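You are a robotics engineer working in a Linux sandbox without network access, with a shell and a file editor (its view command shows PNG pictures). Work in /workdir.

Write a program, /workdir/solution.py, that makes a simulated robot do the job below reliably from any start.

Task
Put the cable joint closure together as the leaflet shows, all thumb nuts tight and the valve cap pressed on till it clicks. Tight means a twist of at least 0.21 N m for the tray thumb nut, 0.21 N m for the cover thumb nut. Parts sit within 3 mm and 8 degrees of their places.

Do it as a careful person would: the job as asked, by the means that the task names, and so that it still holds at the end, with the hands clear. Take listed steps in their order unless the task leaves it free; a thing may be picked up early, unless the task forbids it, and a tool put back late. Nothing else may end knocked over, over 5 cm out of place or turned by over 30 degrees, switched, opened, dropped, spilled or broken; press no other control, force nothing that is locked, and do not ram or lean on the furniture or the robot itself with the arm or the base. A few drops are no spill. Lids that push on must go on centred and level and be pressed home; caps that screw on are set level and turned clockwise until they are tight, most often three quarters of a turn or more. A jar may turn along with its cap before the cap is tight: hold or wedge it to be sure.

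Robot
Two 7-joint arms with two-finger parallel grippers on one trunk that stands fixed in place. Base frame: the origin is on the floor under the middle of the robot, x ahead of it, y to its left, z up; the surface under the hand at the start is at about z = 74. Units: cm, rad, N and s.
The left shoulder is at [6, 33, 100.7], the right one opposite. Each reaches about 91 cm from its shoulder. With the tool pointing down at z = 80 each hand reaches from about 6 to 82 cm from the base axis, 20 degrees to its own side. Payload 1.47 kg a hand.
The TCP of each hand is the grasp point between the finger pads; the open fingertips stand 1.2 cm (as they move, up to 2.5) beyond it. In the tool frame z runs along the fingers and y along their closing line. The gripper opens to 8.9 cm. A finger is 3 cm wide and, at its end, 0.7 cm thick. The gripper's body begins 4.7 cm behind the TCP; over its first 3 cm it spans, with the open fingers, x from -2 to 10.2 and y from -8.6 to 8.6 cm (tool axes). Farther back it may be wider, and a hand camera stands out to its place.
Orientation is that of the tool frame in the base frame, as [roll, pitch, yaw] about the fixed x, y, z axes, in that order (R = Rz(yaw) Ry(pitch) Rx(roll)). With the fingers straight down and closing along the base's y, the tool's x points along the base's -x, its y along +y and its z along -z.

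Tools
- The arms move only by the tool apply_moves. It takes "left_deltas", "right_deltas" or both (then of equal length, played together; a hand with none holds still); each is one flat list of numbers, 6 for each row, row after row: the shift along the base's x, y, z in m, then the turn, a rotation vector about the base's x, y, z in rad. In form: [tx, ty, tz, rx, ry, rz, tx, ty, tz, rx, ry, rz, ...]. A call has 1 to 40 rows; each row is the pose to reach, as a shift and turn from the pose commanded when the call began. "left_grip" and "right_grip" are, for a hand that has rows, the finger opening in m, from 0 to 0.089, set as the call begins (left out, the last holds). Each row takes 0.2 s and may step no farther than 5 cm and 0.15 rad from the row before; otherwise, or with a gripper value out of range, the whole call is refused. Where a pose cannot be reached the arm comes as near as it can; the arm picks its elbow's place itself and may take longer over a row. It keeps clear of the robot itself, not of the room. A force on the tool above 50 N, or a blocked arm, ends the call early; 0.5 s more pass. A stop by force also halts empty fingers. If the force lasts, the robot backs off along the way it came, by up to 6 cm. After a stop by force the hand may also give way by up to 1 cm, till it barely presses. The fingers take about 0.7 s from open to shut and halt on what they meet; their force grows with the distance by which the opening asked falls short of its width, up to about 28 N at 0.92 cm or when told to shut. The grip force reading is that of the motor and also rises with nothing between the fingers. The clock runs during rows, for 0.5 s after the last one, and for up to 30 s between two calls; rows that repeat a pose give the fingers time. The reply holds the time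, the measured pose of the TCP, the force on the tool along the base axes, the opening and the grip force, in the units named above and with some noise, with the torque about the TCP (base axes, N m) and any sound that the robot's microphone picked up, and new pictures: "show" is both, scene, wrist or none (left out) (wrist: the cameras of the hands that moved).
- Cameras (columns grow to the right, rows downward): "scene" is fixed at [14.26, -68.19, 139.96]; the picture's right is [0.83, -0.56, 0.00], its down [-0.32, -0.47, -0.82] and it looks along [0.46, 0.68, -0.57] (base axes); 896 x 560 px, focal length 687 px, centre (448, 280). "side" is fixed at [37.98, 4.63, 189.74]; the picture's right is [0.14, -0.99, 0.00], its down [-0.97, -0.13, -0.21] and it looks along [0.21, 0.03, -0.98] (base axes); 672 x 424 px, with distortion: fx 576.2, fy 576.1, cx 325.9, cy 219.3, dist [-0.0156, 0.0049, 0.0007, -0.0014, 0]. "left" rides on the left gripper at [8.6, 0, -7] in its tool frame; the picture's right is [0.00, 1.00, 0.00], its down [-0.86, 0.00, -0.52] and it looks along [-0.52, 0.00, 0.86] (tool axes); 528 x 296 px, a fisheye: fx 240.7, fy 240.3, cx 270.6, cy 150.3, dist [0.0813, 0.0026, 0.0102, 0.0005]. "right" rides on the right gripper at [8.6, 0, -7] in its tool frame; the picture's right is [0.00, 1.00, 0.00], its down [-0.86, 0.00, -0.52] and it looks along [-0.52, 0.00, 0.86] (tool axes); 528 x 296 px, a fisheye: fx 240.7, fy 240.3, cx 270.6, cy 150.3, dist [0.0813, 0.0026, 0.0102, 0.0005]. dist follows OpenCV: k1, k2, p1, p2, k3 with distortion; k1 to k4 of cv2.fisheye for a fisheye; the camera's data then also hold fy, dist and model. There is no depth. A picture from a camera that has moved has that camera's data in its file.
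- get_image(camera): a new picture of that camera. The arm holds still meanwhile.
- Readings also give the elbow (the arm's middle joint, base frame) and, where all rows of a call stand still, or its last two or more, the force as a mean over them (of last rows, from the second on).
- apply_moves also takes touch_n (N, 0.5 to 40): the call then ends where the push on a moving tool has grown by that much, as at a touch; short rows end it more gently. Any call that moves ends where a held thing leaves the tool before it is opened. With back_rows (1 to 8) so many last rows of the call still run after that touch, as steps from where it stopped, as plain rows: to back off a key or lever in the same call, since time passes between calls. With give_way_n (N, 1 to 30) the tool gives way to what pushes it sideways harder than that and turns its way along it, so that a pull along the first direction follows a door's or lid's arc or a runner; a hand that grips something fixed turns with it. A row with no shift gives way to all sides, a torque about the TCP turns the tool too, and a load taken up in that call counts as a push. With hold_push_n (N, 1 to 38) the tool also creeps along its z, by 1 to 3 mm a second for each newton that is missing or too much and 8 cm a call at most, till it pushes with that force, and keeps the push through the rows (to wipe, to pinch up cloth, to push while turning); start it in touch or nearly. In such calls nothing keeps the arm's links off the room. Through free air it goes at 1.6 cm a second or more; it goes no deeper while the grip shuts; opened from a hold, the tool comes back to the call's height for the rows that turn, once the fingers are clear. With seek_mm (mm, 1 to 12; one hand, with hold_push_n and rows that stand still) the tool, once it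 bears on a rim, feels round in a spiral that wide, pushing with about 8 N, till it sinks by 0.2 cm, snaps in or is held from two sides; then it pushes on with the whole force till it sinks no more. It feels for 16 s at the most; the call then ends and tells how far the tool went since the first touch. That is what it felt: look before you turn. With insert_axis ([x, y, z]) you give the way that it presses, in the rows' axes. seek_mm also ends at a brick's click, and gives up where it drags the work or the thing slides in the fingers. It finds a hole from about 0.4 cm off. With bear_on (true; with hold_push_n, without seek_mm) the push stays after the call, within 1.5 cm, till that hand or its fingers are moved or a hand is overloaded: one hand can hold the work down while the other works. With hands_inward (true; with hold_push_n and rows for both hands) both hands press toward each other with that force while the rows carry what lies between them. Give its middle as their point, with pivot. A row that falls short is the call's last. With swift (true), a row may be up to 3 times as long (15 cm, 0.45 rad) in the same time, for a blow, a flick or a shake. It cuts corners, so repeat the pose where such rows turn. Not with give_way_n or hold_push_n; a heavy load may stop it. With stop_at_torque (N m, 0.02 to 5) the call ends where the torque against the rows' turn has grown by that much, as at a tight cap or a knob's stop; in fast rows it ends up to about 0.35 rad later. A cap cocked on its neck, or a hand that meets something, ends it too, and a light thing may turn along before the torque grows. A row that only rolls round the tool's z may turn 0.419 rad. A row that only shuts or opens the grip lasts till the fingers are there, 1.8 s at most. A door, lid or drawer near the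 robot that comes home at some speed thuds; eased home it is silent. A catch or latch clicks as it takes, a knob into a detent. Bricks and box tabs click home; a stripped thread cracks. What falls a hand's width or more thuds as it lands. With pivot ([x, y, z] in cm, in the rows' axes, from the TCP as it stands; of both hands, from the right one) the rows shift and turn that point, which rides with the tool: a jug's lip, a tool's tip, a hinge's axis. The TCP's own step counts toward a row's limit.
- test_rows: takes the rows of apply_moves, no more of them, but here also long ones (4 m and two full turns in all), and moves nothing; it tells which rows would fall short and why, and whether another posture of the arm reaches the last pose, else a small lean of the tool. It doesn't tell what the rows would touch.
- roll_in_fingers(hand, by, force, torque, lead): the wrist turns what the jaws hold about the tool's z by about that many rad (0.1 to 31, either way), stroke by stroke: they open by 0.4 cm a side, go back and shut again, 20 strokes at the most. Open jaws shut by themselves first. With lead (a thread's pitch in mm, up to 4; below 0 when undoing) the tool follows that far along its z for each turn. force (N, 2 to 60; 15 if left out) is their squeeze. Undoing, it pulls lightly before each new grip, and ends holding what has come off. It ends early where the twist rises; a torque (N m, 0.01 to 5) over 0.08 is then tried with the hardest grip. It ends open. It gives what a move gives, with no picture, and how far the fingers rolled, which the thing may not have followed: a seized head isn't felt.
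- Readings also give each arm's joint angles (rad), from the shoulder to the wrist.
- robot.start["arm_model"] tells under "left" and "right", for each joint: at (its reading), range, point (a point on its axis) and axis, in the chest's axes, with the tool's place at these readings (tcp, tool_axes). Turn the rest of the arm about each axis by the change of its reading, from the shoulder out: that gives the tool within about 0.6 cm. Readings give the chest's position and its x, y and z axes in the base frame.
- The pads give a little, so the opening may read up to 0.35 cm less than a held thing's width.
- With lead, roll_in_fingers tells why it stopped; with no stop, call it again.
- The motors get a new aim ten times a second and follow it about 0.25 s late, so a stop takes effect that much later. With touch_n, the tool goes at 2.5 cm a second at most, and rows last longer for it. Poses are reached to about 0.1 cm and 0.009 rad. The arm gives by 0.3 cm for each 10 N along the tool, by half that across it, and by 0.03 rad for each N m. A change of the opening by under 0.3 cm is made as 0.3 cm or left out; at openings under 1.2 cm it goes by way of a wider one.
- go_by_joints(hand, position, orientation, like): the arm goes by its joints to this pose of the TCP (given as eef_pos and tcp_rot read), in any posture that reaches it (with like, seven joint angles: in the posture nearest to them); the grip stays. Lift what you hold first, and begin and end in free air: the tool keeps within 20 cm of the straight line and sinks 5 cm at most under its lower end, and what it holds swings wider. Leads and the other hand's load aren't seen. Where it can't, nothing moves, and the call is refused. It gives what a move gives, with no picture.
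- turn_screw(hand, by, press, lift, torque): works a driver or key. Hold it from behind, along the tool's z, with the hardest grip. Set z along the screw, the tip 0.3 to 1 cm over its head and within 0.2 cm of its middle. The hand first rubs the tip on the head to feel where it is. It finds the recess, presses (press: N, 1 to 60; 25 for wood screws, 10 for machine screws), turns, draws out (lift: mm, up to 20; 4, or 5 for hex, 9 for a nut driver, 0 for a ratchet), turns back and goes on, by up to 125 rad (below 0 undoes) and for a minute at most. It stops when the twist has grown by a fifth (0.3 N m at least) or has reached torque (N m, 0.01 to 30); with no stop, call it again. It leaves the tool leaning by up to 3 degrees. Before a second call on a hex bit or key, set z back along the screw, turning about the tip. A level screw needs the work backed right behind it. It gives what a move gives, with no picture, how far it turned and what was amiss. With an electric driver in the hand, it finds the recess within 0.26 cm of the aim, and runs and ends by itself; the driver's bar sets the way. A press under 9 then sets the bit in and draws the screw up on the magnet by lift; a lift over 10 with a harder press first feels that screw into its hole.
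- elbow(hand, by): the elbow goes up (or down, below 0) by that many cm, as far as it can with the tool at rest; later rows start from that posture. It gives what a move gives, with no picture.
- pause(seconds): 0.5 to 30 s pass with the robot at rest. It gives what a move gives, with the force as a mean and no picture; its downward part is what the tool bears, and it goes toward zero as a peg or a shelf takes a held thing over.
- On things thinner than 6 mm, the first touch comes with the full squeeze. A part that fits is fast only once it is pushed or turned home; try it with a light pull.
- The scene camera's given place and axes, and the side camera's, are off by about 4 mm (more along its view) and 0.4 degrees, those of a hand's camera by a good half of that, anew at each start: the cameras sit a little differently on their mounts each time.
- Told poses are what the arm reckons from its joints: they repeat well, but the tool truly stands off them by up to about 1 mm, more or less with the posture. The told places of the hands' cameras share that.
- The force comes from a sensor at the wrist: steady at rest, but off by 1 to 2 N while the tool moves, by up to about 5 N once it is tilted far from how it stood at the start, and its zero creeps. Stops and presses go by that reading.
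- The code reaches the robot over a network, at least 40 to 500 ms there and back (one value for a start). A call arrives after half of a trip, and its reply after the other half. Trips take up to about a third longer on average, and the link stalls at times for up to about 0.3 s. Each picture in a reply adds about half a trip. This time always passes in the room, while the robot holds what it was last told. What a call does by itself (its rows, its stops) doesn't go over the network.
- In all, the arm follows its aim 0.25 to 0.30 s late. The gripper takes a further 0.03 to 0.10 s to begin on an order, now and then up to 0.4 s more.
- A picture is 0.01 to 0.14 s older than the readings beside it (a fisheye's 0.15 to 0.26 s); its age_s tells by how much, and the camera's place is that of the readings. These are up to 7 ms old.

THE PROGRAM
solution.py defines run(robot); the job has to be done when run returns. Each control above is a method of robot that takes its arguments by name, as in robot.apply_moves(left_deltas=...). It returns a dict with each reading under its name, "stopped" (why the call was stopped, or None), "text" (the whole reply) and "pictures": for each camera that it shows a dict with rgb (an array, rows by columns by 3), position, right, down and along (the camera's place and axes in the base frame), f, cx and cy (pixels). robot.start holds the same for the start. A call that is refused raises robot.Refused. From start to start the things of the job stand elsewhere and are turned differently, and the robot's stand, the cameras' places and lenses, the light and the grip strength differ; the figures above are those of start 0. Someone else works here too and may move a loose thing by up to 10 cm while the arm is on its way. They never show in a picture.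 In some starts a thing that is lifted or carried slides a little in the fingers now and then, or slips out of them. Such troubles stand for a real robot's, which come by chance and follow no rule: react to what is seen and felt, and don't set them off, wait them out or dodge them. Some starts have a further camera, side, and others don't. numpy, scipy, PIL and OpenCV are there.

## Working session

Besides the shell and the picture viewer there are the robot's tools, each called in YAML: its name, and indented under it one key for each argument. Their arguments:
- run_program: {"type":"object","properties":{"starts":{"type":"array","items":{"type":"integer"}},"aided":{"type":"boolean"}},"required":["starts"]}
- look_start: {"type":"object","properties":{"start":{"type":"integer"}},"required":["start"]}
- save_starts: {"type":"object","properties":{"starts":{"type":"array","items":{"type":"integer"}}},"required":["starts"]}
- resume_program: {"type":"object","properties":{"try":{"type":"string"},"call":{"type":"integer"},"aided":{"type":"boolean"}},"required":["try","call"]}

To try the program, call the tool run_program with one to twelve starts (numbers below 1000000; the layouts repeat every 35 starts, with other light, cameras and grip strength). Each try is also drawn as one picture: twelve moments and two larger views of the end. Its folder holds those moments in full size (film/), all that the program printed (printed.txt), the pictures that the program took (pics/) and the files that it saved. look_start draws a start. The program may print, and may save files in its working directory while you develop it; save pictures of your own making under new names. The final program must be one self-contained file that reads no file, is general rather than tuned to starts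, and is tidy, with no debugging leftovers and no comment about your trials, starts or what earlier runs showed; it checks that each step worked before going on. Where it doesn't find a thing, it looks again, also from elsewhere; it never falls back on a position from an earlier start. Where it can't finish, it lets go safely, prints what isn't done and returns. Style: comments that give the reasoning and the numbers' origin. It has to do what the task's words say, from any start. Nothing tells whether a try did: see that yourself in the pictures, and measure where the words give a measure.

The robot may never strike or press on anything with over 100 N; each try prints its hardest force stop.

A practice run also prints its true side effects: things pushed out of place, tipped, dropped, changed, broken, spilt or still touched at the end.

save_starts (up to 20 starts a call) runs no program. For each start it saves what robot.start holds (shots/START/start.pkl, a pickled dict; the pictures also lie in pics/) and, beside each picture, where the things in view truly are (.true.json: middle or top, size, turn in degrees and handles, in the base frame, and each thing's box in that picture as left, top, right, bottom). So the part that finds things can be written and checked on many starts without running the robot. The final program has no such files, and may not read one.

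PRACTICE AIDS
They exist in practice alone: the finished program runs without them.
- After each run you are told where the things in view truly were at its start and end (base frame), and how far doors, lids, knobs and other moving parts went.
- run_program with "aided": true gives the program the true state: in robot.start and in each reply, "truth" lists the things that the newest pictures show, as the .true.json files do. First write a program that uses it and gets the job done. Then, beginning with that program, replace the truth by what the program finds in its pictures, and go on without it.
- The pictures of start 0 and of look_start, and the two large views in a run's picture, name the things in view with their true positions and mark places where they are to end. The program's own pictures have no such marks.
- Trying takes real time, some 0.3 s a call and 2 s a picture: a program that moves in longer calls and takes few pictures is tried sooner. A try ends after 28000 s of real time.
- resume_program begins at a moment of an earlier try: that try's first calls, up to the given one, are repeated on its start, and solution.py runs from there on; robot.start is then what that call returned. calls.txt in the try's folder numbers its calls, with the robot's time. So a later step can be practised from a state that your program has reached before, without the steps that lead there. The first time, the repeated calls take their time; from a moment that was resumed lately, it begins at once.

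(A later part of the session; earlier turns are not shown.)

```bash
cd /workdir && cat src/h_job.py
```

```text
# ------------------------------------------------------------------------------------------------
# The bench: what lies where, and getting about over it
# ------------------------------------------------------------------------------------------------

AREA = ((26, -72), (100, 64))   # the part of the bench that the two arms cover
# Large and vivid things come first: once found, they rule out false finds in and on them.
WANTED = {SHELL: 1, COVER: 1, BLUE_TRAY: 1, ORANGE_TRAY: 2, GREEN_TRAY: 1, LID: 1, LINK: 1,
          LEAFLET: 1, CARTRIDGE: 1, RED_SEAL: 2, COVER_NUT: 5, CAP: 1, GREY_SEAL: 2}


class Bench:
    """Keeps track of the things, and moves the hands between them."""

    def __init__(self, robot):
        self.robot, self.troubles = robot, (Setback, robot.Refused)
        self.arms = [Arm(robot, "left"), Arm(robot, "right")]
        self.things = []
        self.at_first = [], []              # the first views, and the parts as they lay in them
        # Searches take turns between two sets of places, so that a second one sees something new.
        self.lookouts = itertools.cycle([rectangle(both(12), both(8)),
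                                         [(-13, 0), (0, -13), (13, 0), (0, 13)]])
        self.clutter = np.zeros((0, 3))     # points of the bench where nothing may be stood

    def all(self, kind):
        return [thing for thing in self.things if thing.kind is kind]

    @property
    def shell(self):
        return self.all(SHELL)[0]

    def park(self, arm):
        rest = flat(44, 50 * arm.side, TABLE + 24) @ DOWN
        if gap(arm.aim, rest) > 2:
            self.travel(arm, rest, arm.move)

    def route(self, arm, goal):
        """Waypoints up, across and down; across bends toward the shoulder to miss the leaflet."""
        ends = [arm.within_reach(raised(tool, max(0, CRUISE - tool[2, 3])))
                for tool in (arm.aim, goal)]
        points, leaflets = hand_points(WIDE_OPEN)[::3], solids(self.all(LEAFLET))
        if arm.holding:
            shape, in_hand = arm.load
            points = np.vstack([points, carry(in_hand, shape.points)])

        def bent(back):
            bends = [nudged(end, (-back, 0, 0)) for end in ends if back and end[0, 3] > 58]
            return [ends[0], *bends, ends[1], goal]

        def cost(waypoints):
            # Swift rows cut corners, so a berth of 3 cm is worth a detour.
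            return sum(0.02 + (3 - clearance(carry(row, points), leaflets)) ** 4
                       for row in arm.path(waypoints, 2, 0.15))

        return min(map(bent, (0, 8, 16)), key=cost)

    def travel(self, arm, goal, go, **options):
        """Take a hand to a pose in free air, by the arm's move or look."""
        goal = arm.within_reach(goal)
        if not arm.holding:
            arm.straighten()
        try:
            return go(*self.route(arm, goal), step=6, swift=True, **options)
        except FellShort:
            arm.unfold()
            return go(*self.route(arm, goal), **options)

    def look_from(self, arm, tool, **options):
        """A view from this tool pose, once the other arm is out of the way."""
        for other in self.arms:
            if other is not arm:
                self.park(other)
        return self.travel(arm, tool, arm.look, **options)

    def look_down(self, arm, x, y, height):
        """A view from this place; leaning the tool by 0.45 rad points the camera nearly down."""
        tool = DOWN @ frame(turn=(0, 0.45, 0))
        tool[:3, 3] = (x, y, TABLE + height) - carry(tool, arm.camera.mount[:3, 3])
        view = self.look_from(arm, tool, opening=None if arm.holding else WIDE_OPEN)
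        if arm.holding:
            shape, in_hand = arm.load
            view.foreground.append((shape, arm.pose @ in_hand))
        return view

    def look_around(self, pose):
        """Four views of the surroundings of a pose, far enough apart to see behind the shell."""
        x, y = np.clip(pose[:2, 3], (46, -50), (72, 50))
        return [self.look_down(self.nearest_arm(pose), x + dx, y + dy, 29)
                for dx, dy in next(self.lookouts)]

    def look_closely(self, thing, pose):
        """Views of a thing from three sides, as near as it and the things around it allow."""
        arm, shape, blockers = self.nearest_arm(pose), thing.kind.shape, solids(self.things, thing)
        above = np.r_[carry(pose, shape.middle)[:2], carry(pose, shape.points)[:, 2].max() + 3.5]
        hand, views = hand_points(WIDE_OPEN), []
        for yaw in (-2.1, 0, 2.1):
            tools = (arm.within_reach(raised(flat(*above, arm.bearing(pose) + yaw) @ DOWN, height))
                     for height in np.arange(shape.radius - 1, 30))
            for tool in tools:
                if clearance(carry(tool, hand), blockers) > 1.5:
                    views.append(self.look_from(arm, tool, opening=WIDE_OPEN))
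                    break
        return views

    def sweep(self, second=False):
        """Views of the whole bench; a second sweep is lower and looks from between the first's."""
        places = [(50, 41), (78, 41), (78, 13), (50, 13)]
        if second:
            places = [(42, 52), (64, 52), (82, 30), (64, 27), (74, 3), (56, 3), (38, 3), (40, 27)]
        return [self.look_down(arm, x, y * arm.side, 27 if second else 36)
                for arm in self.arms for x, y in places]

    def circle_shell(self):
        """Views that differ only by a turn of the wrist: they show the tool's true axis."""
        views = []
        for arm in self.arms[::-1]:
            tool = flat(*self.shell.pose[:2, 3], CRUISE + 3, arm.bearing(self.shell.pose)) @ DOWN
            while arm.slack(tool) < 1:
                tool = tool @ flat(x=-0.5)
            views += [self.look_from(arm, tool @ flat(yaw=yaw)) for yaw in (-2.1, 0, 2.1)]
        return views

    def calibrate(self, views):
        """Find the shell and calibrate both cameras on it; returns the views, or None."""
        self.things = []
        if not self.gather(views, [SHELL], SEEN):
            return None
        shell, close = self.shell, self.circle_shell()
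        score, pose = follow(SHELL.shape, shell.pose, close[-1:], [])
        note("still", score, pose)
        if score < SEEN:
            return None     # it was moved meanwhile
        for _ in range(2):
            for arm in self.arms:
                own = [view for view in views + close if view.camera is arm.camera]
                shell.pose = calibrate(arm.camera, SHELL.shape, shell.pose,
                                       best_views(own, SHELL.shape, shell.pose, 6))
                note("calib", arm.hand, shell.pose, arm.camera.mount[:3, 3], arm.camera.centre, arm.camera.focal)
            note("ends", [round(float(edge_match(SHELL.shape, p, close, [])), 3) for p in likenesses(SHELL, shell.pose)])
            # Only the cartridge ring and the earth pins tell its ends apart.
            shell.pose = max(likenesses(SHELL, shell.pose),
                             key=lambda pose: edge_match(SHELL.shape, pose, close, []))
        shell.seat = np.eye(4)
        return views + close

    def gather(self, views, kinds, least):
        """Add those things of these kinds that are still missing; returns whether all are there."""
        for kind in kinds:
            missing, blockers = WANTED[kind] - len(self.all(kind)), solids(self.things)
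            if missing:
                note("search", kind.name)
                found = search_bench(kind.shape, TABLE + kind.stand, views, blockers, AREA, missing)
                poses = distinct(kind.shape, found, blockers, least)
                self.things += [Thing(kind, pose) for pose in poses[:missing]]
        return all(len(self.all(kind)) == WANTED[kind] for kind in kinds)

    def survey(self):
        """Find every part, looking again from elsewhere if one does not show."""
        views = (self.calibrate([arm.view(self.robot.start) for arm in self.arms] + self.sweep())
                 or self.calibrate(self.sweep(second=True)) or self.calibrate(self.sweep()))
        if not views:
            raise Setback("the shell is nowhere to be seen")
        if not self.gather(views, WANTED, SURE):
            again = self.sweep(second=True)
            views += again
            if not self.gather(again, WANTED, SURE):
                self.gather(views, WANTED, SEEN)
        for dull, vivid in DULLER.items():
            tones = {thing: vividness(vivid.shape, thing.pose, views, solids(self.things, thing))
                     for thing in self.all(vivid)}
            note("tones", np.array(list(tones.values()), float))
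            if len(tones) == WANTED[vivid] or min(tones.values(), default=1) < VIVID:
                min(tones, key=tones.get).kind = dull
        self.at_first = views, solids(self.things)
        # All that is neither mat nor a part is clutter, and so is the rack under the lid.
        points = grid(*(np.arange(low - 4, high, 1.5) for low, high in zip(*AREA)), [TABLE])
        is_mat = colour_share(points, "mat", views, []) > 0.15
        self.clutter = points[~is_mat & (self.room(points, *self.all(LID)) > 1.5)]
        # The next workplace has a leaflet too: at the back, from 11 cm beyond the mat's right edge.
        edge = np.percentile(points[is_mat, 1], 1)
        self.things.append(Thing(LEAFLET, flat(66, edge - 11 - LEAFLET.shape.high[1], TABLE)))

    def room(self, points, *but):
        """How far each point is from the nearest known thing."""
        return np.min([shape.box_distance(carry(inverse(pose), points))
                       for shape, pose in solids(self.things, *but)], axis=0)

    def free_spot(self, thing, seat, arm):
        """A place on the bare mat with room for the hand, in easy reach of the arms concerned."""
        points = grid(np.arange(30, 72, 1.5), np.arange(-50, 50, 1.5), [TABLE + 0.5])
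        room = np.minimum(self.room(points, thing), cKDTree(self.clutter).query(points)[0] + 1)
        room -= np.hypot(*thing.kind.shape.high[:2])
        cost = np.maximum(0, 6 - room) ** 2
        cost += 0.02 * np.linalg.norm(points - thing.pose[:3, 3], axis=1)
        for user in (arm, self.nearest_arm(seat)):
            away = np.linalg.norm(points[:, :2] - user.shoulder[:2], axis=1)
            cost += 0.1 * np.maximum(0, abs(away - 51) - 11) ** 2
        return points[cost.argmin(), :2]

    def on_mat(self, pose):
        """Whether a plate would be clear of the clutter and of the bench's edges here."""
        return np.linalg.norm((self.clutter - pose[:3, 3])[:, :2], axis=1).min() > 3

    def from_shell(self, pose):
        return SHELL.shape.box_distance(carry(inverse(self.shell.pose), pose[:3, 3]))

    def nearest_arm(self, pose):
        return min(self.arms, key=lambda arm: np.linalg.norm(arm.shoulder - pose[:3, 3]))

    def track(self, thing, views, freedom=ON_BENCH):
        """Bring a thing's pose up to date; returns whether it is still about where it was."""
        blockers = solids(self.things, thing)
        score, pose = follow(thing.kind.shape, thing.pose, views, blockers, freedom)
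        note("track", thing.kind.name, score, pose, pose[:3, 3] - thing.pose[:3, 3])
        if score > SEEN:
            thing.pose = pose
        return score > SEEN

    def track_work(self, views):
        """Measure the shell, or the cover once that hides it; returns whether it had stayed put.

        After a real move, one view may show it at a wrong place along its length.  So it is then
        sought afresh, and also if no view is given.
        """
        work = [thing for thing in self.things if thing.seat is not None]
        base = next((thing for thing in work if thing.kind is COVER), self.shell)
        shape, last, loose = base.kind.shape, base.pose, solids(self.things, *work)
        score, pose = follow(shape, last, views, solids(self.things, base), NEAR_BENCH)
        note("track", base.kind.name, score, pose, pose[:3, 3] - last[:3, 3])
        stayed = score > SEEN and abs(carry(pose - last, shape.points)).max() < 0.8
        if not stayed:
            views = self.look_around(last)
            found = search_bench(shape, last[2, 3], views, loose, surroundings(last))
            poses = distinct(shape, found, [], SEEN)
            if not poses:
                raise Setback("the shell is nowhere to be seen")
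            pose = min(likenesses(base.kind, poses[0]), key=lambda pose: angle_between(pose, last))
        for thing in work:
            thing.pose = pose @ inverse(base.seat) @ thing.seat
        return stayed

    def find_again(self, thing):
        """Look for a thing that was moved or has fallen: at its last place, around it, all over."""
        last = landed(thing.kind.shape, thing.pose, solids(self.things, thing))
        if not (self.find_at(thing, last, [])
                or self.find_in(thing, self.look_around(last), surroundings(last))
                or self.find_in(thing, self.sweep(second=True), AREA)):
            raise Astray("it is nowhere to be seen")

    def find_in(self, thing, views, area):
        return any(self.find_at(thing, rough, views)
                   for rough in self.sightings(thing, views, area)[:4])

    def find_at(self, thing, rough, views):
        """Look closely at what may be a thing; returns whether it was."""
        kind, shape, blockers = thing.kind, thing.kind.shape, solids(self.things, thing)
        close = best_views(self.look_closely(thing, rough) + views, shape, rough)
        score, pose = fit_fallen(shape, carry(rough, shape.heart), close, blockers, [rough])
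        note("close", score, pose)
        if not distinct(shape, [(score, pose)], alike(shape.colour, blockers), SURE):
            return False
        # In the shell it is too dark to tell tones apart, but there only the fallen part can lie.
        ruled_out = DULLER.values() if vividness(shape, pose, close, blockers) < VIVID else DULLER
        if kind in ruled_out and self.from_shell(pose) > 0:
            return False
        # The lid is a plain plate: whichever face is up is its top.
        thing.pose = rolled(shape, pose, 2 * (kind is LID and pose[2, 2] < 0))
        note("found again", kind.name, thing.pose)
        return True

    def sightings(self, thing, views, area):
        """Rough poses of what may be a thing, the likeliest first."""
        shape, blockers = thing.kind.shape, solids(self.things, thing)
        first_views, parts = self.at_first

        def is_new(spot):
            """Whether this is not something else of the same colour, that lay here all along."""
            points = spot + grid(*[np.linspace(-0.3, 0.3, 4) * shape.radius] * 2, [0])
            then, now = (colour_share(points, shape.colour, *seen).mean()
                         for seen in ((first_views, parts), (views, blockers)))
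            return then < 0.6 * now or clearance(spot[None], alike(shape.colour, parts)) < 1.5

        spots = likely_spots(shape, views, blockers, area, TABLE + np.arange(0.8, 12, 0.8))
< truncated lines 283-474 >
...]) or just_found:
            near = self.arm.look(thing.pose @ plan.pick @ flat(z=-3.2), step=2.5, touch_n=6)
            seen = bench.track(thing, [near]) and bench.track(thing, [far, near], NEAR_BENCH)
            if seen or just_found:
                self.lost = False
                return
        raise Setback("it is not where it was")

    def take(self):
        """Bring the fingers round the part and close them."""
        arm, plan, tool = self.arm, self.plan, self.thing.pose @ self.plan.pick
        self.tare = arm.force[2]
        arm.move(tool @ flat(z=-2.7), tool, step=0.5, touch_n=4)
        # The pads give by up to 0.35 cm.  Merely to be stood elsewhere, it may be held less well.
        leeway = 0.3 if plan.fits else 0.6
        if np.linalg.norm(arm.pose[:3, 3] - tool[:3, 3]) < leeway:
            arm.grip(0)
            note("gripped", arm.opening - plan.width, arm.pose[:3, 3] - tool[:3, 3])
            narrowest = plan.width if plan.fits else min(self.kind.shape.high - self.kind.shape.low)
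            if max(narrowest - 0.4, SHUT) < arm.opening < plan.width + leeway:
                # Closing centres the part between the fingers; along the other axes it stays put.
                plan.grasp = plan.grasp @ frame(carry(inverse(tool), arm.pose[:3, 3]) * (1, 0, 1))
                arm.load = self.kind.shape, inverse(plan.grasp)
                self.failed.pop()
                return
            arm.grip(max(plan.width, arm.opening) + 2 * plan.air)
        self.lost = True
        arm.move(arm.within_reach(tool @ flat(z=-8)))
        raise Setback("the fingers did not close on it")

    def started(self):
        """Whether the held part is in its slot, or on its pins, posts or stud.

        To get this low beside them instead, it would have to be a centimetre or more off.
        """
        return gap(self.held, self.target) < 0.9 and self.height < self.kind.lead - 0.2

    def way_out(self):
        """The least shift that brings the held part out from under the shell's flange."""
        points = carry(self.held, self.kind.shape.points)
        blockers = solids(self.bench.things, self.thing)
        return min(level_shifts(4, 4), key=lambda shift: (
            hindrance(points + shift, (0, 0, -1), blockers, 0.3) > 1, np.linalg.norm(shift)))

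    def lift(self):
        """Lift the part, unless it brings more along: the cover weighs 4 N, the rest under 1 N."""
        arm, start = self.arm, self.arm.aim
        at_work = self.bench.from_shell(self.held) < 2
        if at_work and underside(self.kind.shape, self.held) < TABLE + 0.4:
            start = nudged(start, self.way_out())
        for height in (1.2, 4) if at_work else (4,):
            arm.move(arm.within_reach(raised(start, height)), step=1.5)
            note("load", self.tare - arm.force[2])
            if self.tare - arm.force[2] > (7 if self.kind is COVER else 3):
                with suppress(Slipped):     # as the load is taken off, it feels like a slip
                    arm.move(start, step=1)
                self.failed.append(start)
                self.looks_seated(self.release())
                raise Setback("it is stuck")

    def hover(self):
        """Go to above the part's goal and look."""
        if self.holding and self.arm.pose[2, 3] < CRUISE - 1:
            self.lift()
        tool = self.plan.goal @ self.plan.grasp
        if self.plan.fits and self.kind.shape.radius > 5:
            # A tray hides the middle of the shell; from 2 cm farther on, two studs show beside it.
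            tool[:2, 3] = self.plan.goal[:2, 3] + 2 * tool[:2, 0]
        return self.bench.look_from(self.arm, raised(tool, max(3, CRUISE - tool[2, 3])))

    def follow_work(self, *views):
        """Bring the shell's pose and the goal up to date; returns False if it had to be sought."""
        if self.kind is COVER and gap(self.thing.pose, self.target) < 8:
            return True     # the cover hides it
        relative = inverse(self.bench.shell.pose) @ self.plan.goal
        stayed = self.bench.track_work(views)
        self.plan.goal = self.bench.shell.pose @ relative
        return stayed

    def hover_until_work_seen(self):
        """Measure the work, and the part if it is held, from above its seat; returns the view."""
        for _ in range(3):
            view = self.hover()
            if self.holding and not self.measure_grasp(view):
                raise Setback("it has slid in the fingers")
            if self.follow_work(view):
                return view
        raise Setback("the shell is not where it was")

    def measure_grasp(self, view):
        """Correct the grasp from a view of the held part; returns whether it has stayed put."""
        arm, shape, held = self.arm, self.kind.shape, self.held
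        if arm.opening < SHUT:
            raise Slipped
        if abs(arm.opening - self.plan.width) > 0.6:    # it has swung round
            self.plan.width, self.lost = arm.opening, True
            return False
        # It can slide along the tool's x and z, and turn about its y.  From where the camera
        # is these look much alike, so the fit with all three is used only for a plain slide.
        level, free = (refine(shape, held, [view], [], freedom, (12, 8, 5, 3, 2), arm.pose[:3, :3])
                       for freedom in np.array([(0.2, 0, 0, 0, 0, 0), (0.2, 0.03, 0.2, 0, 0.1, 0)]))
        note("inhand", self.kind.name, ((level - held)[:3, 3] @ arm.pose[:3, :3])[0], (free - held)[:3, 3] @ arm.pose[:3, :3], (turn_between(held, free) @ arm.pose[:3, :3])[1], *[edge_match(shape, p, [view], []) for p in (held, level, free)])
        gain = edge_match(shape, free, [view], []) - edge_match(shape, level, [view], [])
        turned = angle_between(held, free) > 0.14
        steady = gap(level, held) < 0.3 and gain < (0.05 if turned else 0.25)
        self.thing.pose = nudged(held, 0.6 * (level - held)[:3, 3]) if steady else free
        self.plan.grasp = inverse(self.thing.pose) @ arm.pose
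        return steady

    def put_aside(self):
        """Stand the held part on a free spot, to take it afresh."""
        bench, plan, blockers = self.bench, self.plan, solids(self.bench.things, self.thing)
        if not plan.fits:
            bench.clutter = np.vstack([bench.clutter, plan.goal[:3, 3]])    # that spot was no good
        spot = bench.free_spot(self.thing, self.target, self.arm)
        goals = [stood_at(spot, yaw, plan.goal, self.kind, plan)[0] for yaw in CLOCK]
        plan.fits = False
        plan.goal = min(goals, key=lambda goal: self.arm.strain(goal @ plan.grasp)
                        + crowding(goal @ plan.grasp, plan.width + 2 * SNUG, blockers))
        self.put_down()

    def put_down(self):
        self.measure_grasp(self.hover())
        goal, tool = self.plan.goal, self.plan.goal @ self.plan.grasp
        # One that has swung round in the fingers may hang lower than is known.
        if self.arm.feel(raised(tool, -0.5)) > 1.5 and not self.lost:
            raise Setback("something lies where it was to be stood")
        self.release()
        self.thing.pose = raised(goal, TABLE - underside(self.kind.shape, goal))

    def release(self):
        """Open a little, draw the fingers out and look back at the part."""
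        arm, self.thing.pose = self.arm, self.held
        arm.grip(self.plan.width + 2 * (SCANT if self.kind is LINK else SNUG))
        arm.load = None
        return arm.look(arm.within_reach(arm.aim @ flat(z=-7)), step=2.5)

    def insert(self):
        """Lower the part toward its seat, feeling round for the way in if it lands on a rim."""
        arm, kind, self.sounds = self.arm, self.kind, ""
        for again in (False, True):
            if again:
                self.lift()
                self.follow_work()
            view, goal = self.hover_until_work_seen(), self.plan.goal
            if kind is COVER_NUT:
                # The cover has a millimetre of play on the studs, so the stud itself is the mark.
                goal = refine(STUD, goal, [view], solids([self.thing]),
                              np.array([0.1, 0.1, 0, 0, 0, 0]), (3, 2, 1.5))
                note("stud", goal[:3, 3] - self.plan.goal[:3, 3], edge_match(STUD, goal, [view], solids([self.thing])))
            tool = goal @ self.plan.grasp
            arm.move(raised(tool, kind.lead + 1.2), raised(tool, kind.lead + 0.8), step=2.5)
            arm.feel(raised(tool, -0.3))
            note("touch", kind.name, arm.pose[:3, 3] - tool[:3, 3])
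            # A chamfer needs only a steady push.  The search comes last, for if the part
            # is in after all, it drags the shell about.
            for search in ({}, {"seek_mm": 3}):
                if not self.started():
                    arm.push(min(kind.push, 10), **search)
                    note("seek" if search else "push", kind.name, arm.pose[:3, 3] - tool[:3, 3])
            if self.started():
                return
        raise Setback("it did not go in")

    def press(self):
        """Push the part home; returns whether it got there, and the cap with a click."""
        arm, push = self.arm, self.kind.push
        for _ in range(6):
            before = self.height
            self.sounds += arm.push(push)["text"]
            note("pressed", self.kind.name, (self.held - self.target)[:3, 3], arm.force)
            # The hand gets well below the seat only if a weak grip slides down the part.
            if before - self.height < 0.1 or self.height < (0.2 if arm.force[2] > 0.75 * push
                                                            else -0.4):
                break
        if self.kind is CAP:
            return "snap" in self.sounds or "click" in self.sounds
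        return self.height < 0.3

    def tighten(self):
        """Run the nut down and twist it tight; returns whether the wrist felt enough twist."""
        arm, width = self.arm, self.plan.width
        arm.screw(arm.wound + WRIST_RANGE, step=0.3, hold_push_n=4)     # a push catches the thread
        place, lowest = arm.pose[:3, 3].copy(), arm.pose[2, 3] - self.height

        def wind_back(to):
            place[2] = max(place[2], lowest)
            arm.screw(min(arm.wound - to, -0.5), place - arm.aim[:3, 3], opening=width + 1.0)

        # It takes six turns, or seven strokes.  Half the grip is enough, and lets the nut run true.
        for _ in range(14):
            wind_back(WRIST_RANGE)
            stroke = arm.wound + WRIST_RANGE
            place[2] -= PITCH * stroke / (2 * np.pi)
            if arm.screw(stroke, (0, 0, -PITCH * stroke / (2 * np.pi)), opening=width - 0.45,
                         anchored=True, stop_at_torque=0.1)["stopped"]:
                wind_back(1.0)
                if self.twist_tight():
                    return True
            if arm.opening < width - 0.3:
                raise Slipped
        return False

    def twist_tight(self):
        """Turn in small steps with the hardest grip, reading the twist at rest after each.

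        It grows by about 0.4 N m a radian and a reading scatters by 0.04 N m, so two readings have
        to be a third above what is asked.  A weak grip slips round the nut before that; then three
        readings that are a tenth above have to do.
        """
        arm, asked = self.arm, self.kind.twist
        zero, tare, twists = arm.torque[2], arm.force[2], [0, 0]
        for _ in range(30):
            arm.screw(0.07, opening=0, anchored=True)
            twists.append(arm.torque[2] - zero)
            # Its own weight keeps the shell from turning along, so the hand must not bear that.
            if sorted(twists)[-2] > 1.33 * asked or tare - arm.force[2] > 2:
                break
        note("twist", np.array(twists[2:]))
        twists.sort()
        return twists[-2] > 1.33 * asked or twists[-3] > 1.1 * asked

    def looks_seated(self, view):
        """Whether the picture shows the part within the task's 3 mm and 8 degrees of its seat."""
        self.lost = True
        if not self.follow_work(view):
            view = self.bench.look_from(self.arm, self.plan.goal @ self.plan.grasp @ flat(z=-7))
            if not self.follow_work(view):
                return False
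        goal, blockers = self.plan.goal, solids(self.bench.things, self.thing)
        # One view tells little about depth, but in its seat the part is free only in height.
        in_seat, as_left = (best_fit(self.kind.shape, [guess], [view], blockers,
                                     np.array([0.05, 0.05, 0.5, 0.01, 0.01, 0.02]))
                            for guess in (goal, self.thing.pose))
        fit = as_left if as_left[0] > in_seat[0] + 0.1 else in_seat
        score, pose = in_step(self.kind.shape, fit, [view], blockers)
        note("seated", self.kind.name, score, carry(inverse(self.bench.shell.pose), pose[:3, 3]) - self.seat[:3, 3], turn_between(goal, pose))
        if score > SEEN:
            self.lost, self.thing.pose = False, pose
        return score > SEEN and self.in_place(pose, 0.3)

    def in_place(self, pose, tolerance):
        goal = self.target
        turn = tilt(pose) if self.kind.shape.is_round else min(
            angle_between(goal, alias) for alias in likenesses(self.kind, pose))
        return np.linalg.norm((pose - goal)[:3, 3]) < tolerance and turn < np.radians(8)


class Removal(Step):
    """Takes a part back out of the shell and leaves it on the mat."""

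    plan_for = Step.plan_aside

    def run(self):
        self.thing = self.bench.all(self.kind)[0]
        self.lost, self.thing.seat = self.thing.seat is None, None
        self.persevere()

    def attempt(self):
        super().attempt()
        return self.bench.from_shell(self.thing.pose) > 1


def steps_left(bench):
    return [(kind, seat) for kind, seat in STEPS
            if not any(thing.seat is seat for thing in bench.things)]


def assemble(bench, may_undo=True):
    """Take the leaflet's steps in their order."""
    for kind, seat in steps_left(bench):
        try:
            Step(bench, kind, seat).run()
        except Astray:
            over_shell = gap(bench.all(kind)[0].pose, bench.shell.pose) < SHELL.shape.radius
            if not (kind is TRAY_NUT and over_shell and may_undo):
                raise
            # The nut fits between the trays and the wall, where it can be neither seen nor taken.
            plates = [step for step in STEPS if step[0].shape.is_plate]
            for step in [*reversed(plates), (kind, seat)]:
                Removal(bench, *step).run()
            assemble(bench, may_undo=False)
            return


def run(robot):
    bench = Bench(robot)
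    try:
        bench.survey()
        assemble(bench)
    except bench.troubles as trouble:
        print("Stopped: %s." % trouble)
        print("Not fitted: %s." % ", ".join(kind.name for kind, _ in steps_left(bench)))
    for arm in bench.arms:
        with suppress(*bench.troubles):
            bench.park(arm)
```

```bash
cd /workdir && sed -n 268,480p src/h_job.py
```

```text
        return True

    def sightings(self, thing, views, area):
        """Rough poses of what may be a thing, the likeliest first."""
        shape, blockers = thing.kind.shape, solids(self.things, thing)
        first_views, parts = self.at_first

        def is_new(spot):
            """Whether this is not something else of the same colour, that lay here all along."""
            points = spot + grid(*[np.linspace(-0.3, 0.3, 4) * shape.radius] * 2, [0])
            then, now = (colour_share(points, shape.colour, *seen).mean()
                         for seen in ((first_views, parts), (views, blockers)))
            return then < 0.6 * now or clearance(spot[None], alike(shape.colour, parts)) < 1.5

        spots = likely_spots(shape, views, blockers, area, TABLE + np.arange(0.8, 12, 0.8))
        found = [fit_fallen(shape, spot, views, blockers)
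                 for spot in itertools.islice(filter(is_new, spots), 6)]
        upright = search_bench(shape, TABLE + thing.kind.stand, views, blockers, area)
        # As a last resort it may have stood there all along, and have been overlooked.
        found += [fit for fit in upright if area is AREA or is_new(carry(fit[1], shape.heart))]
        poses = distinct(shape, found, alike(shape.colour, blockers), 0.35)
        return sorted(poses, key=lambda pose: gap(pose, thing.pose) > 13)


def surroundings(pose):
    """The area in which a thing ends up that is moved by 10 cm, or falls and bounces."""
    return np.clip(pose[:2, 3] + [(-21, -21), (21, 21)], *AREA)


# ------------------------------------------------------------------------------------------------
# Fitting one part
# ------------------------------------------------------------------------------------------------

PITCH = 0.1     # the studs are M6


class Step:
    """Takes one part to its seat, and deals with what goes wrong on the way."""

    def __init__(self, bench, kind, seat):
        self.bench, self.kind, self.seat = bench, kind, seat
        self.thing = self.plan = None
        self.lost = False   # whether the part has to be looked for
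        self.failed = []    # tool poses at which taking the part did not work
        self.lain = []      # poses from which the part could not be fitted
        self.tare = 0.0     # what the wrist's sensor read before the part was taken
        self.sounds = ""    # the replies to all presses since it was put on its seat
        self.fast = False   # whether it was left pressed or screwed home, as far as could be felt

    @property
    def arm(self):
        return self.plan.arm

    @property
    def holding(self):
        return self.plan is not None and self.arm.holding

    @property
    def target(self):
        return self.bench.shell.pose @ self.seat

    @property
    def held(self):
        """Where the part is while it is in the fingers."""
        return self.arm.pose @ inverse(self.plan.grasp)

    @property
    def height(self):
        """How far the held part is above its seat."""
        return self.held[2, 3] - self.target[2, 3]

    def run(self):
        loose = [thing for thing in self.bench.all(self.kind) if thing.seat is None]
        if not loose:
            raise Setback("no %s is to be seen" % self.kind.name)
        self.thing = min(loose, key=lambda thing: self.plan_for(thing, thing.pose)[0])
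        self.persevere()
        self.thing.seat, self.thing.pose = self.seat, self.target

    def persevere(self):
        """Make attempts until one succeeds; else leave the part on the bench and give up."""
        patience, failure = 21, Setback
        while patience > 0:
            patience -= 1
            try:
                if self.attempt():
                    return
            except self.bench.troubles as trouble:
                print("%s: %s" % (self.kind.name, trouble))
                note("SETBACK", self.kind.name, trouble)
                if isinstance(trouble, Slipped):
                    self.arm.load, self.lost, self.thing.pose = None, True, self.held
                    self.arm.grip(self.plan.width + 2 * SCANT)      # lest they hold something else
                if isinstance(trouble, (Bumped, Astray)):
                    patience -= 6   # three knocks, or three searches in vain, are enough
                failure = Astray if isinstance(trouble, Astray) else Setback
        for let_go in (self.put_aside, self.release):
            if self.holding:
                with suppress(*self.bench.troubles):
                    let_go()
        raise failure("the %s would not go to its place" % self.kind.name)

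    def attempt(self):
        """One pick and one place; returns whether the part is now fitted."""
        if self.holding:
            self.put_aside()
        if self.lost:
            self.look_again()
            # That was a look from three sides, which outweighs the single one after letting go.
            if self.fast and self.in_place(self.thing.pose, 0.25):
                return True
        self.fast, plan = False, self.plan_for(self.thing, self.thing.pose)[1]
        if self.hemmed_in(plan) and self.shove():
            return False
        self.approach(plan)
        self.take()
        if not self.plan.fits:
            self.lain.append(self.thing.pose)
            # What is turned over may topple as it is let go, so it gets a good look afterwards.
            self.lost = tilt(self.thing.pose) > 0.3
            self.put_down()
            return False
        if not self.started():
            self.insert()
        felt = self.tighten() if self.kind.twist else self.press()
        # A loose part that is held a little askew lands with one end, and drops home once let go.
        self.fast = felt or not (self.kind.twist or self.kind.push == PUSH_FIT)
        if self.looks_seated(self.release()) and felt:
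            return True
        self.lost |= self.fast
        raise Setback("it does not seem to be home")

    def look_again(self):
        """Find the part afresh; and first the shell, if the hand may have pushed that along."""
        if self.failed and self.bench.from_shell(self.failed[-1]) < 5 and self.kind is not COVER:
            with suppress(Setback):
                self.bench.track_work([])
        self.bench.find_again(self.thing)

    def best_of(self, options, thing, pose):
        options = [(cost + staleness(pose @ plan.pick, self.failed)
                    + staleness(plan.goal, self.lain), plan) for cost, plan in options]
        return cheapest(options, pose, solids(self.bench.things, thing))

    def plan_for(self, thing, pose):
        """Cost and plan of the best next move with a thing that lies so."""
        options = fitting_options(self.bench.arms, self.kind, pose, self.target)
        direct = self.best_of(options, thing, pose)
        return direct if direct[0] < 5 else min(direct, self.plan_aside(thing, pose), key=first)

    def plan_aside(self, thing, pose):
        """Cost and plan of the best move to a free spot; the detour itself costs 2."""
        bench, seat, options = self.bench, self.target, []
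        for arm in bench.arms:
            spot, blockers = bench.free_spot(thing, seat, arm), solids(bench.things, thing)
            options += staging_options(arm, bench.arms, self.kind, pose, seat, spot, blockers)
        cost, plan = self.best_of(options, thing, pose)
        return cost + 2, plan

    def hemmed_in(self, plan):
        """Whether even the best grasp has the hand touch something else, or two have failed."""
        if self.kind is COVER or gap(self.thing.pose, self.target) < 0.9:
            return False
        if plan is None:
            return True
        tool, hand = self.thing.pose @ plan.pick, hand_points(plan.width + 2 * plan.air)
        blockers = solids(self.bench.things, self.thing)
        return (hindrance(carry(tool, hand), tool[:3, 2], blockers, 0) > 0
                or sum(gap(tool, other) < 2 for other in self.failed) > 1)

    def shove(self):
        """Push the part to where it can be taken more easily; returns whether there was a way."""
        bench, thing, shape = self.bench, self.thing, self.kind.shape
        blockers, options = solids(bench.things, thing), []
        for shift, after in shoves(shape, thing.pose, self.target, blockers):
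            ways = [way for way in shoving_options(bench.arms, shape, thing.pose, shift, blockers)
                    if np.isfinite(way[0])]
            if ways and bench.on_mat(after):
                onward = self.plan_for(thing, after)[0]
                options += [(cost + onward + staleness(start, self.failed), arm, start, shift, after)
                            for cost, arm, start in ways if np.isfinite(onward)]
        if not options:
            return False
        _, arm, start, shift, after = min(options, key=first)
        note("SHOVE", _, arm.hand, start, shift, after)
        self.lost = True
        self.failed.append(start)
        bench.look_from(arm, raised(start, 8), opening=0)
        if (arm.shove if shape.is_plate else arm.drag)(start, shift):
            thing.pose = after
        arm.move(arm.within_reach(raised(arm.aim, 8)), step=2.5)
        return True

    def approach(self, plan):
        """Come up to the part, measuring it from 10 cm and again from just above it."""
        bench, thing = self.bench, self.thing
        just_found, self.lost = self.lost, True
        if plan is None:
            raise Astray("no hand can get at it")
        self.plan, tool = plan, thing.pose @ plan.pick
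        note("PLAN", self.kind.name, 0.0, plan.arm.hand, plan.fits, plan.air, thing.pose, thing.pose @ plan.grasp, plan.goal @ plan.grasp, plan.width, plan.goal)
        if self.kind is COVER and plan.fits:
            self.hover_until_work_seen()    # once it is held, the cover hides the shell
        self.failed.append(tool)            # until the part is in the fingers
        far = bench.look_from(self.arm, tool @ flat(z=-10), opening=plan.width + 2 * plan.air)
        # A part in a corner may hardly show from here; then the search's measure has to do.
        if bench.track(thing, [far]) or just_found:
            near = self.arm.look(thing.pose @ plan.pick @ flat(z=-3.2), step=2.5, touch_n=6)
            seen = bench.track(thing, [near]) and bench.track(thing, [far, near], NEAR_BENCH)
            if seen or just_found:
                self.lost = False
                return
        raise Setback("it is not where it was")
```

```bash
cd /workdir && cat src/f_arm.py
```

```text
# ------------------------------------------------------------------------------------------------
# Arms
# ------------------------------------------------------------------------------------------------

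DOWN = frame(turn=(np.pi, 0, 0))    # fingers down, camera on the +x side
WRIST_RANGE = 2.7                   # the last joint stops at 3.05 rad either way
MAX_LEAN = 1.1                      # leaning farther brings the hand's body down on the bench
WIDE_OPEN, SHUT = 8.9, 0.1          # empty fingers read 0, and 0.25 or more on the lid's edge


class Setback(Exception):
    """Something went wrong that another attempt may mend."""


class Slipped(Setback):
    """The part is no longer between the fingers."""

    def __init__(self):
        super().__init__("it slipped out of the fingers")


class FellShort(Setback):
    """The arm cannot get there from the posture that it is in."""


class Bumped(Setback):
    """The hand met something where there should have been free air."""


class Astray(Setback):
    """The part is nowhere to be seen, or lies where no hand can get at it."""


def lean_and_yaw(tool):
    """A tool pose as a yaw of the downward tool, then a lean about a level axis."""
    lean = unit(np.array([tool[1, 2], -tool[0, 2], 0])) * (np.pi - tilt(tool))
    upright = frame(turn=-lean) @ tool
    return lean, np.arctan2(upright[1, 0], upright[0, 0])


class Arm:
    """One arm: its latest readings, what it can reach, and straight moves between poses."""

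    def __init__(self, robot, hand):
        self.robot, self.hand = robot, hand
        chest = frame(robot.start["chest position"])
        chest[:3, :3] = np.array(robot.start["chest axes"]).T
        self.shoulder = carry(chest, robot.start["arm_model"][hand]["point"][0])
        self.side = np.sign(self.shoulder[1])
        self.read(robot.start)
        self.aim = self.pose    # the commanded pose, from which all rows count
        self.camera = Camera(robot.start["pictures"][hand], self.pose)
        self.load = None    # the held part's shape, and its pose in the tool's frame

    @property
    def holding(self):
        return self.load is not None

    def read(self, reply):
        value = {key[len(self.hand) + 1:]: reply[key] for key in reply if key.startswith(self.hand)}
        turn = Rotation.from_euler("xyz", value["tcp_rot"])
        self.pose = frame(value["eef_pos"], turn.as_rotvec())
        self.opening = value["width"]
        self.force = np.array(value["contact_force"])
        self.torque = np.array(value["wrist_torque"])
        self.joints = np.array(value["joint angles"])
        # How far the wrist is wound anticlockwise from having the camera away from the shoulder.
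        self.wound = self.joints[6] * self.side
        return reply

    def view(self, reply):
        return View(reply["pictures"][self.hand]["rgb"], self.camera, self.pose, self.opening)

    def bearing(self, tool):
        x, y = tool[:2, 3] - self.shoulder[:2]
        return np.arctan2(y, x)

    def slack(self, tool):
        """How much farther the arm could stretch.

        From the arm model: the wrist lies 24.7 cm behind the TCP and 7.6 cm off the tool's axis,
        and gets 64.9 cm from the shoulder; the last half centimetre is left unused.
        """
        x, y, z = carry(inverse(tool), self.shoulder)
        return 64.4 - np.hypot(z + 24.7, np.hypot(x, y) - 7.6)

    def outward(self, pose):
        """How much of a pose's z points away from the shoulder."""
        return pose[:2, 2] @ unit(pose[:2, 3] - self.shoulder[:2])

    def winding(self, tool):
        """How far the wrist would be wound with the tool in this pose."""
        return wrap(lean_and_yaw(tool)[1] - self.bearing(tool))

    def strain(self, tool):
        """A cost for holding the tool so, and for backing off from there: inf is impossible."""
        lean, wound, slack = np.pi - tilt(tool), abs(self.winding(tool)), self.slack(tool)
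        if slack < 0 or lean > MAX_LEAN or wound > WRIST_RANGE:
            return np.inf
        # The nearer the hand, the steeper the forearm; a tool in line with it makes the wrist flip.
        if not -0.55 < self.outward(tool) < 0.83 - 0.015 * slack:
            return np.inf
        # The wrist gets no nearer than 26 cm to its shoulder, and has to stay ahead of the other.
        if (self.slack(tool @ flat(z=-4)) < -0.5 or self.slack(tool @ flat(z=-10)) > 38
                or carry(tool, (0, 0, -35))[0] < 20):
            return np.inf
        across = max(0, -self.side * self.bearing(tool) - 0.6)
        return 1.8 * lean + 0.4 * lean ** 2 + 0.02 * wound ** 4 + 0.5 * np.exp(-slack / 2) + across

    def within_reach(self, tool):
        """The pose, leaned outward as far as it takes to get there."""
        axis = np.array([np.sin(self.bearing(tool)), -np.cos(self.bearing(tool)), 0])
        while self.slack(tool) < 0 and tilt(tool) > np.pi - MAX_LEAN:
            tool = nudged(tool, turn=0.02 * axis)
        return tool

    def path(self, waypoints, step, turn_step):
        """Row poses along straight lines; the wrist turns the way that avoids its end stop."""
        here, rows = self.aim, []
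        lean, yaw = lean_and_yaw(here)
        unwrapped = self.bearing(here) + self.wound
        yaw = unwrapped + wrap(yaw - unwrapped)
        for there in waypoints:
            new_lean, new_yaw = lean_and_yaw(there)
            nearest = yaw if abs(wrap(new_yaw - yaw)) < 0.3 else self.bearing(there)
            new_yaw = nearest + wrap(new_yaw - nearest)
            shift = there[:3, 3] - here[:3, 3]
            turn = abs(new_yaw - yaw) + np.linalg.norm(new_lean - lean)
            count = max(1, int(np.ceil(max(np.linalg.norm(shift) / step, turn / turn_step))))
            for t in np.arange(1, count + 1) / count:
                rows.append(frame(here[:3, 3] + t * shift, lean + t * (new_lean - lean))
                            @ flat(yaw=yaw + t * (new_yaw - yaw)) @ DOWN)
            here, lean, yaw = there, new_lean, new_yaw
        return rows

    def play(self, rows, opening=None, anchored=False, **options):
        """Send row poses, 40 to a call, and keep track of the commanded pose.

        No reply tells that pose, so after a stop or a push it is taken from the measured one,
        and put right by later moves unless the hand is then anchored to something fixed.
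        """
        if opening is not None:
            options[self.hand + "_grip"] = float(np.clip(opening, 0, WIDE_OPEN)) / 100
        for start in range(0, len(rows), 40):
            some = rows[start:start + 40]
            deltas = [np.r_[(row[:3, 3] - self.aim[:3, 3]) / 100, turn_between(self.aim, row)]
                      for row in some]
            options[self.hand + "_deltas"] = np.concatenate(deltas).tolist()
            reply = self.read(self.robot.apply_moves(**options))
            stop = reply["stopped"] or ""
            if stop or "hold_push_n" in options:
                self.aim = self.pose
                if "left the tool" in stop:
                    raise Slipped
                if "passed its limit" in stop or "was blocked" in stop:
                    raise Bumped("the %s hand bumped into something" % self.hand)
                break
            miss, twist = self.pose[:3, 3] - some[-1][:3, 3], turn_between(some[-1], self.pose)
            error = max(np.linalg.norm(miss), 10 * np.linalg.norm(twist))
            # A miss of under 1.5 mm is mostly the arm's own play; a larger one is in the count.
            trust = 0 if anchored else 0.3 if error < 0.15 else 1
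            self.aim = nudged(some[-1], trust * miss, trust * twist)
            if error > 2.5:     # a hard push leaves up to 1.6 cm in the count
                raise FellShort("the %s arm fell short" % self.hand)
        return reply

    def move(self, *waypoints, step=4.5, **options):
        """Go through the waypoints in rows just inside the limits of 5 cm and 0.15 rad."""
        return self.play(self.path(waypoints, step, 0.3 if "swift" in options else 0.14), **options)

    def feel(self, goal, force=4.0, step=0.45):
        """Move gently toward a pose; returns how far short of it the tool met something."""
        stopped = self.move(goal, step=step, touch_n=force)["stopped"]
        return np.linalg.norm(self.pose[:3, 3] - goal[:3, 3]) if stopped else 0.0

    def push(self, force, **options):
        """Press straight down for 1.6 s."""
        return self.play([self.aim] * 8, hold_push_n=force, insert_axis=[0, 0, -1], **options)

    def shove(self, start, shift):
        """Come down behind a thing and push it along; returns whether that went as planned."""
        if self.feel(start) > 0.4:
            return False
        short = self.feel(nudged(start, shift))
        self.move(nudged(self.aim, -0.7 * unit(shift)))
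        return short < 1.5

    def drag(self, start, shift):
        """Come down on a thing and draw it along, pressing lightly; returns whether it was met."""
        on_top = 0 < self.feel(raised(start, -1.0)) < 1.7
        if on_top:
            self.move(*[self.aim] * 5, nudged(self.aim, shift), step=0.25, hold_push_n=5)
        return on_top

    def grip(self, opening):
        return self.move(self.aim, opening=opening)

    def look(self, *waypoints, **options):
        """Move, then take a picture.  Two still rows cover the picture's age and the arm's lag."""
        reply = self.move(*waypoints, waypoints[-1], waypoints[-1], show="wrist", **options)
        if reply["stopped"]:
            raise Setback("the %s hand met something" % self.hand)
        return self.view(reply)

    def screw(self, angle, shift=(0, 0, 0), step=0.41, **options):
        """Turn clockwise about the tool's axis; the first, still row lets the fingers finish."""
        shares = np.linspace(0, 1, int(np.ceil(abs(angle) / step)) + 1)
        rows = [nudged(self.aim @ flat(yaw=t * angle), t * np.array(shift)) for t in shares]
        return self.play(rows, **options)

    def straighten(self):
        """Bring the elbow back up.  Left to itself it drifts aside until a joint meets its stop."""
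        if max(abs(self.joints[[2, 4]])) > 1.8:
            self.unfold()
        elif abs(np.sin(self.joints[1]) * np.sin(self.joints[2])) > 0.3:
            self.read(self.robot.elbow(hand=self.hand, by=30))
            self.aim = self.pose

    def unfold(self):
        """Rise well clear of everything, then go by joints to the plain, elbow-up posture."""
        bearing, height = self.bearing(self.pose), TABLE + 26
        with suppress(Setback):
            self.move(self.within_reach(raised(self.aim, height - self.aim[2, 3])))
        place = self.shoulder[:2] + 48 * np.array([np.cos(bearing), np.sin(bearing)])
        self.read(self.robot.go_by_joints(
            hand=self.hand, position=[*place, height], orientation=[np.pi, 0, bearing],
            like=[-self.side * bearing, 0, 0, 1.6, 0, 1.5, 0]))
        self.aim = self.pose
```

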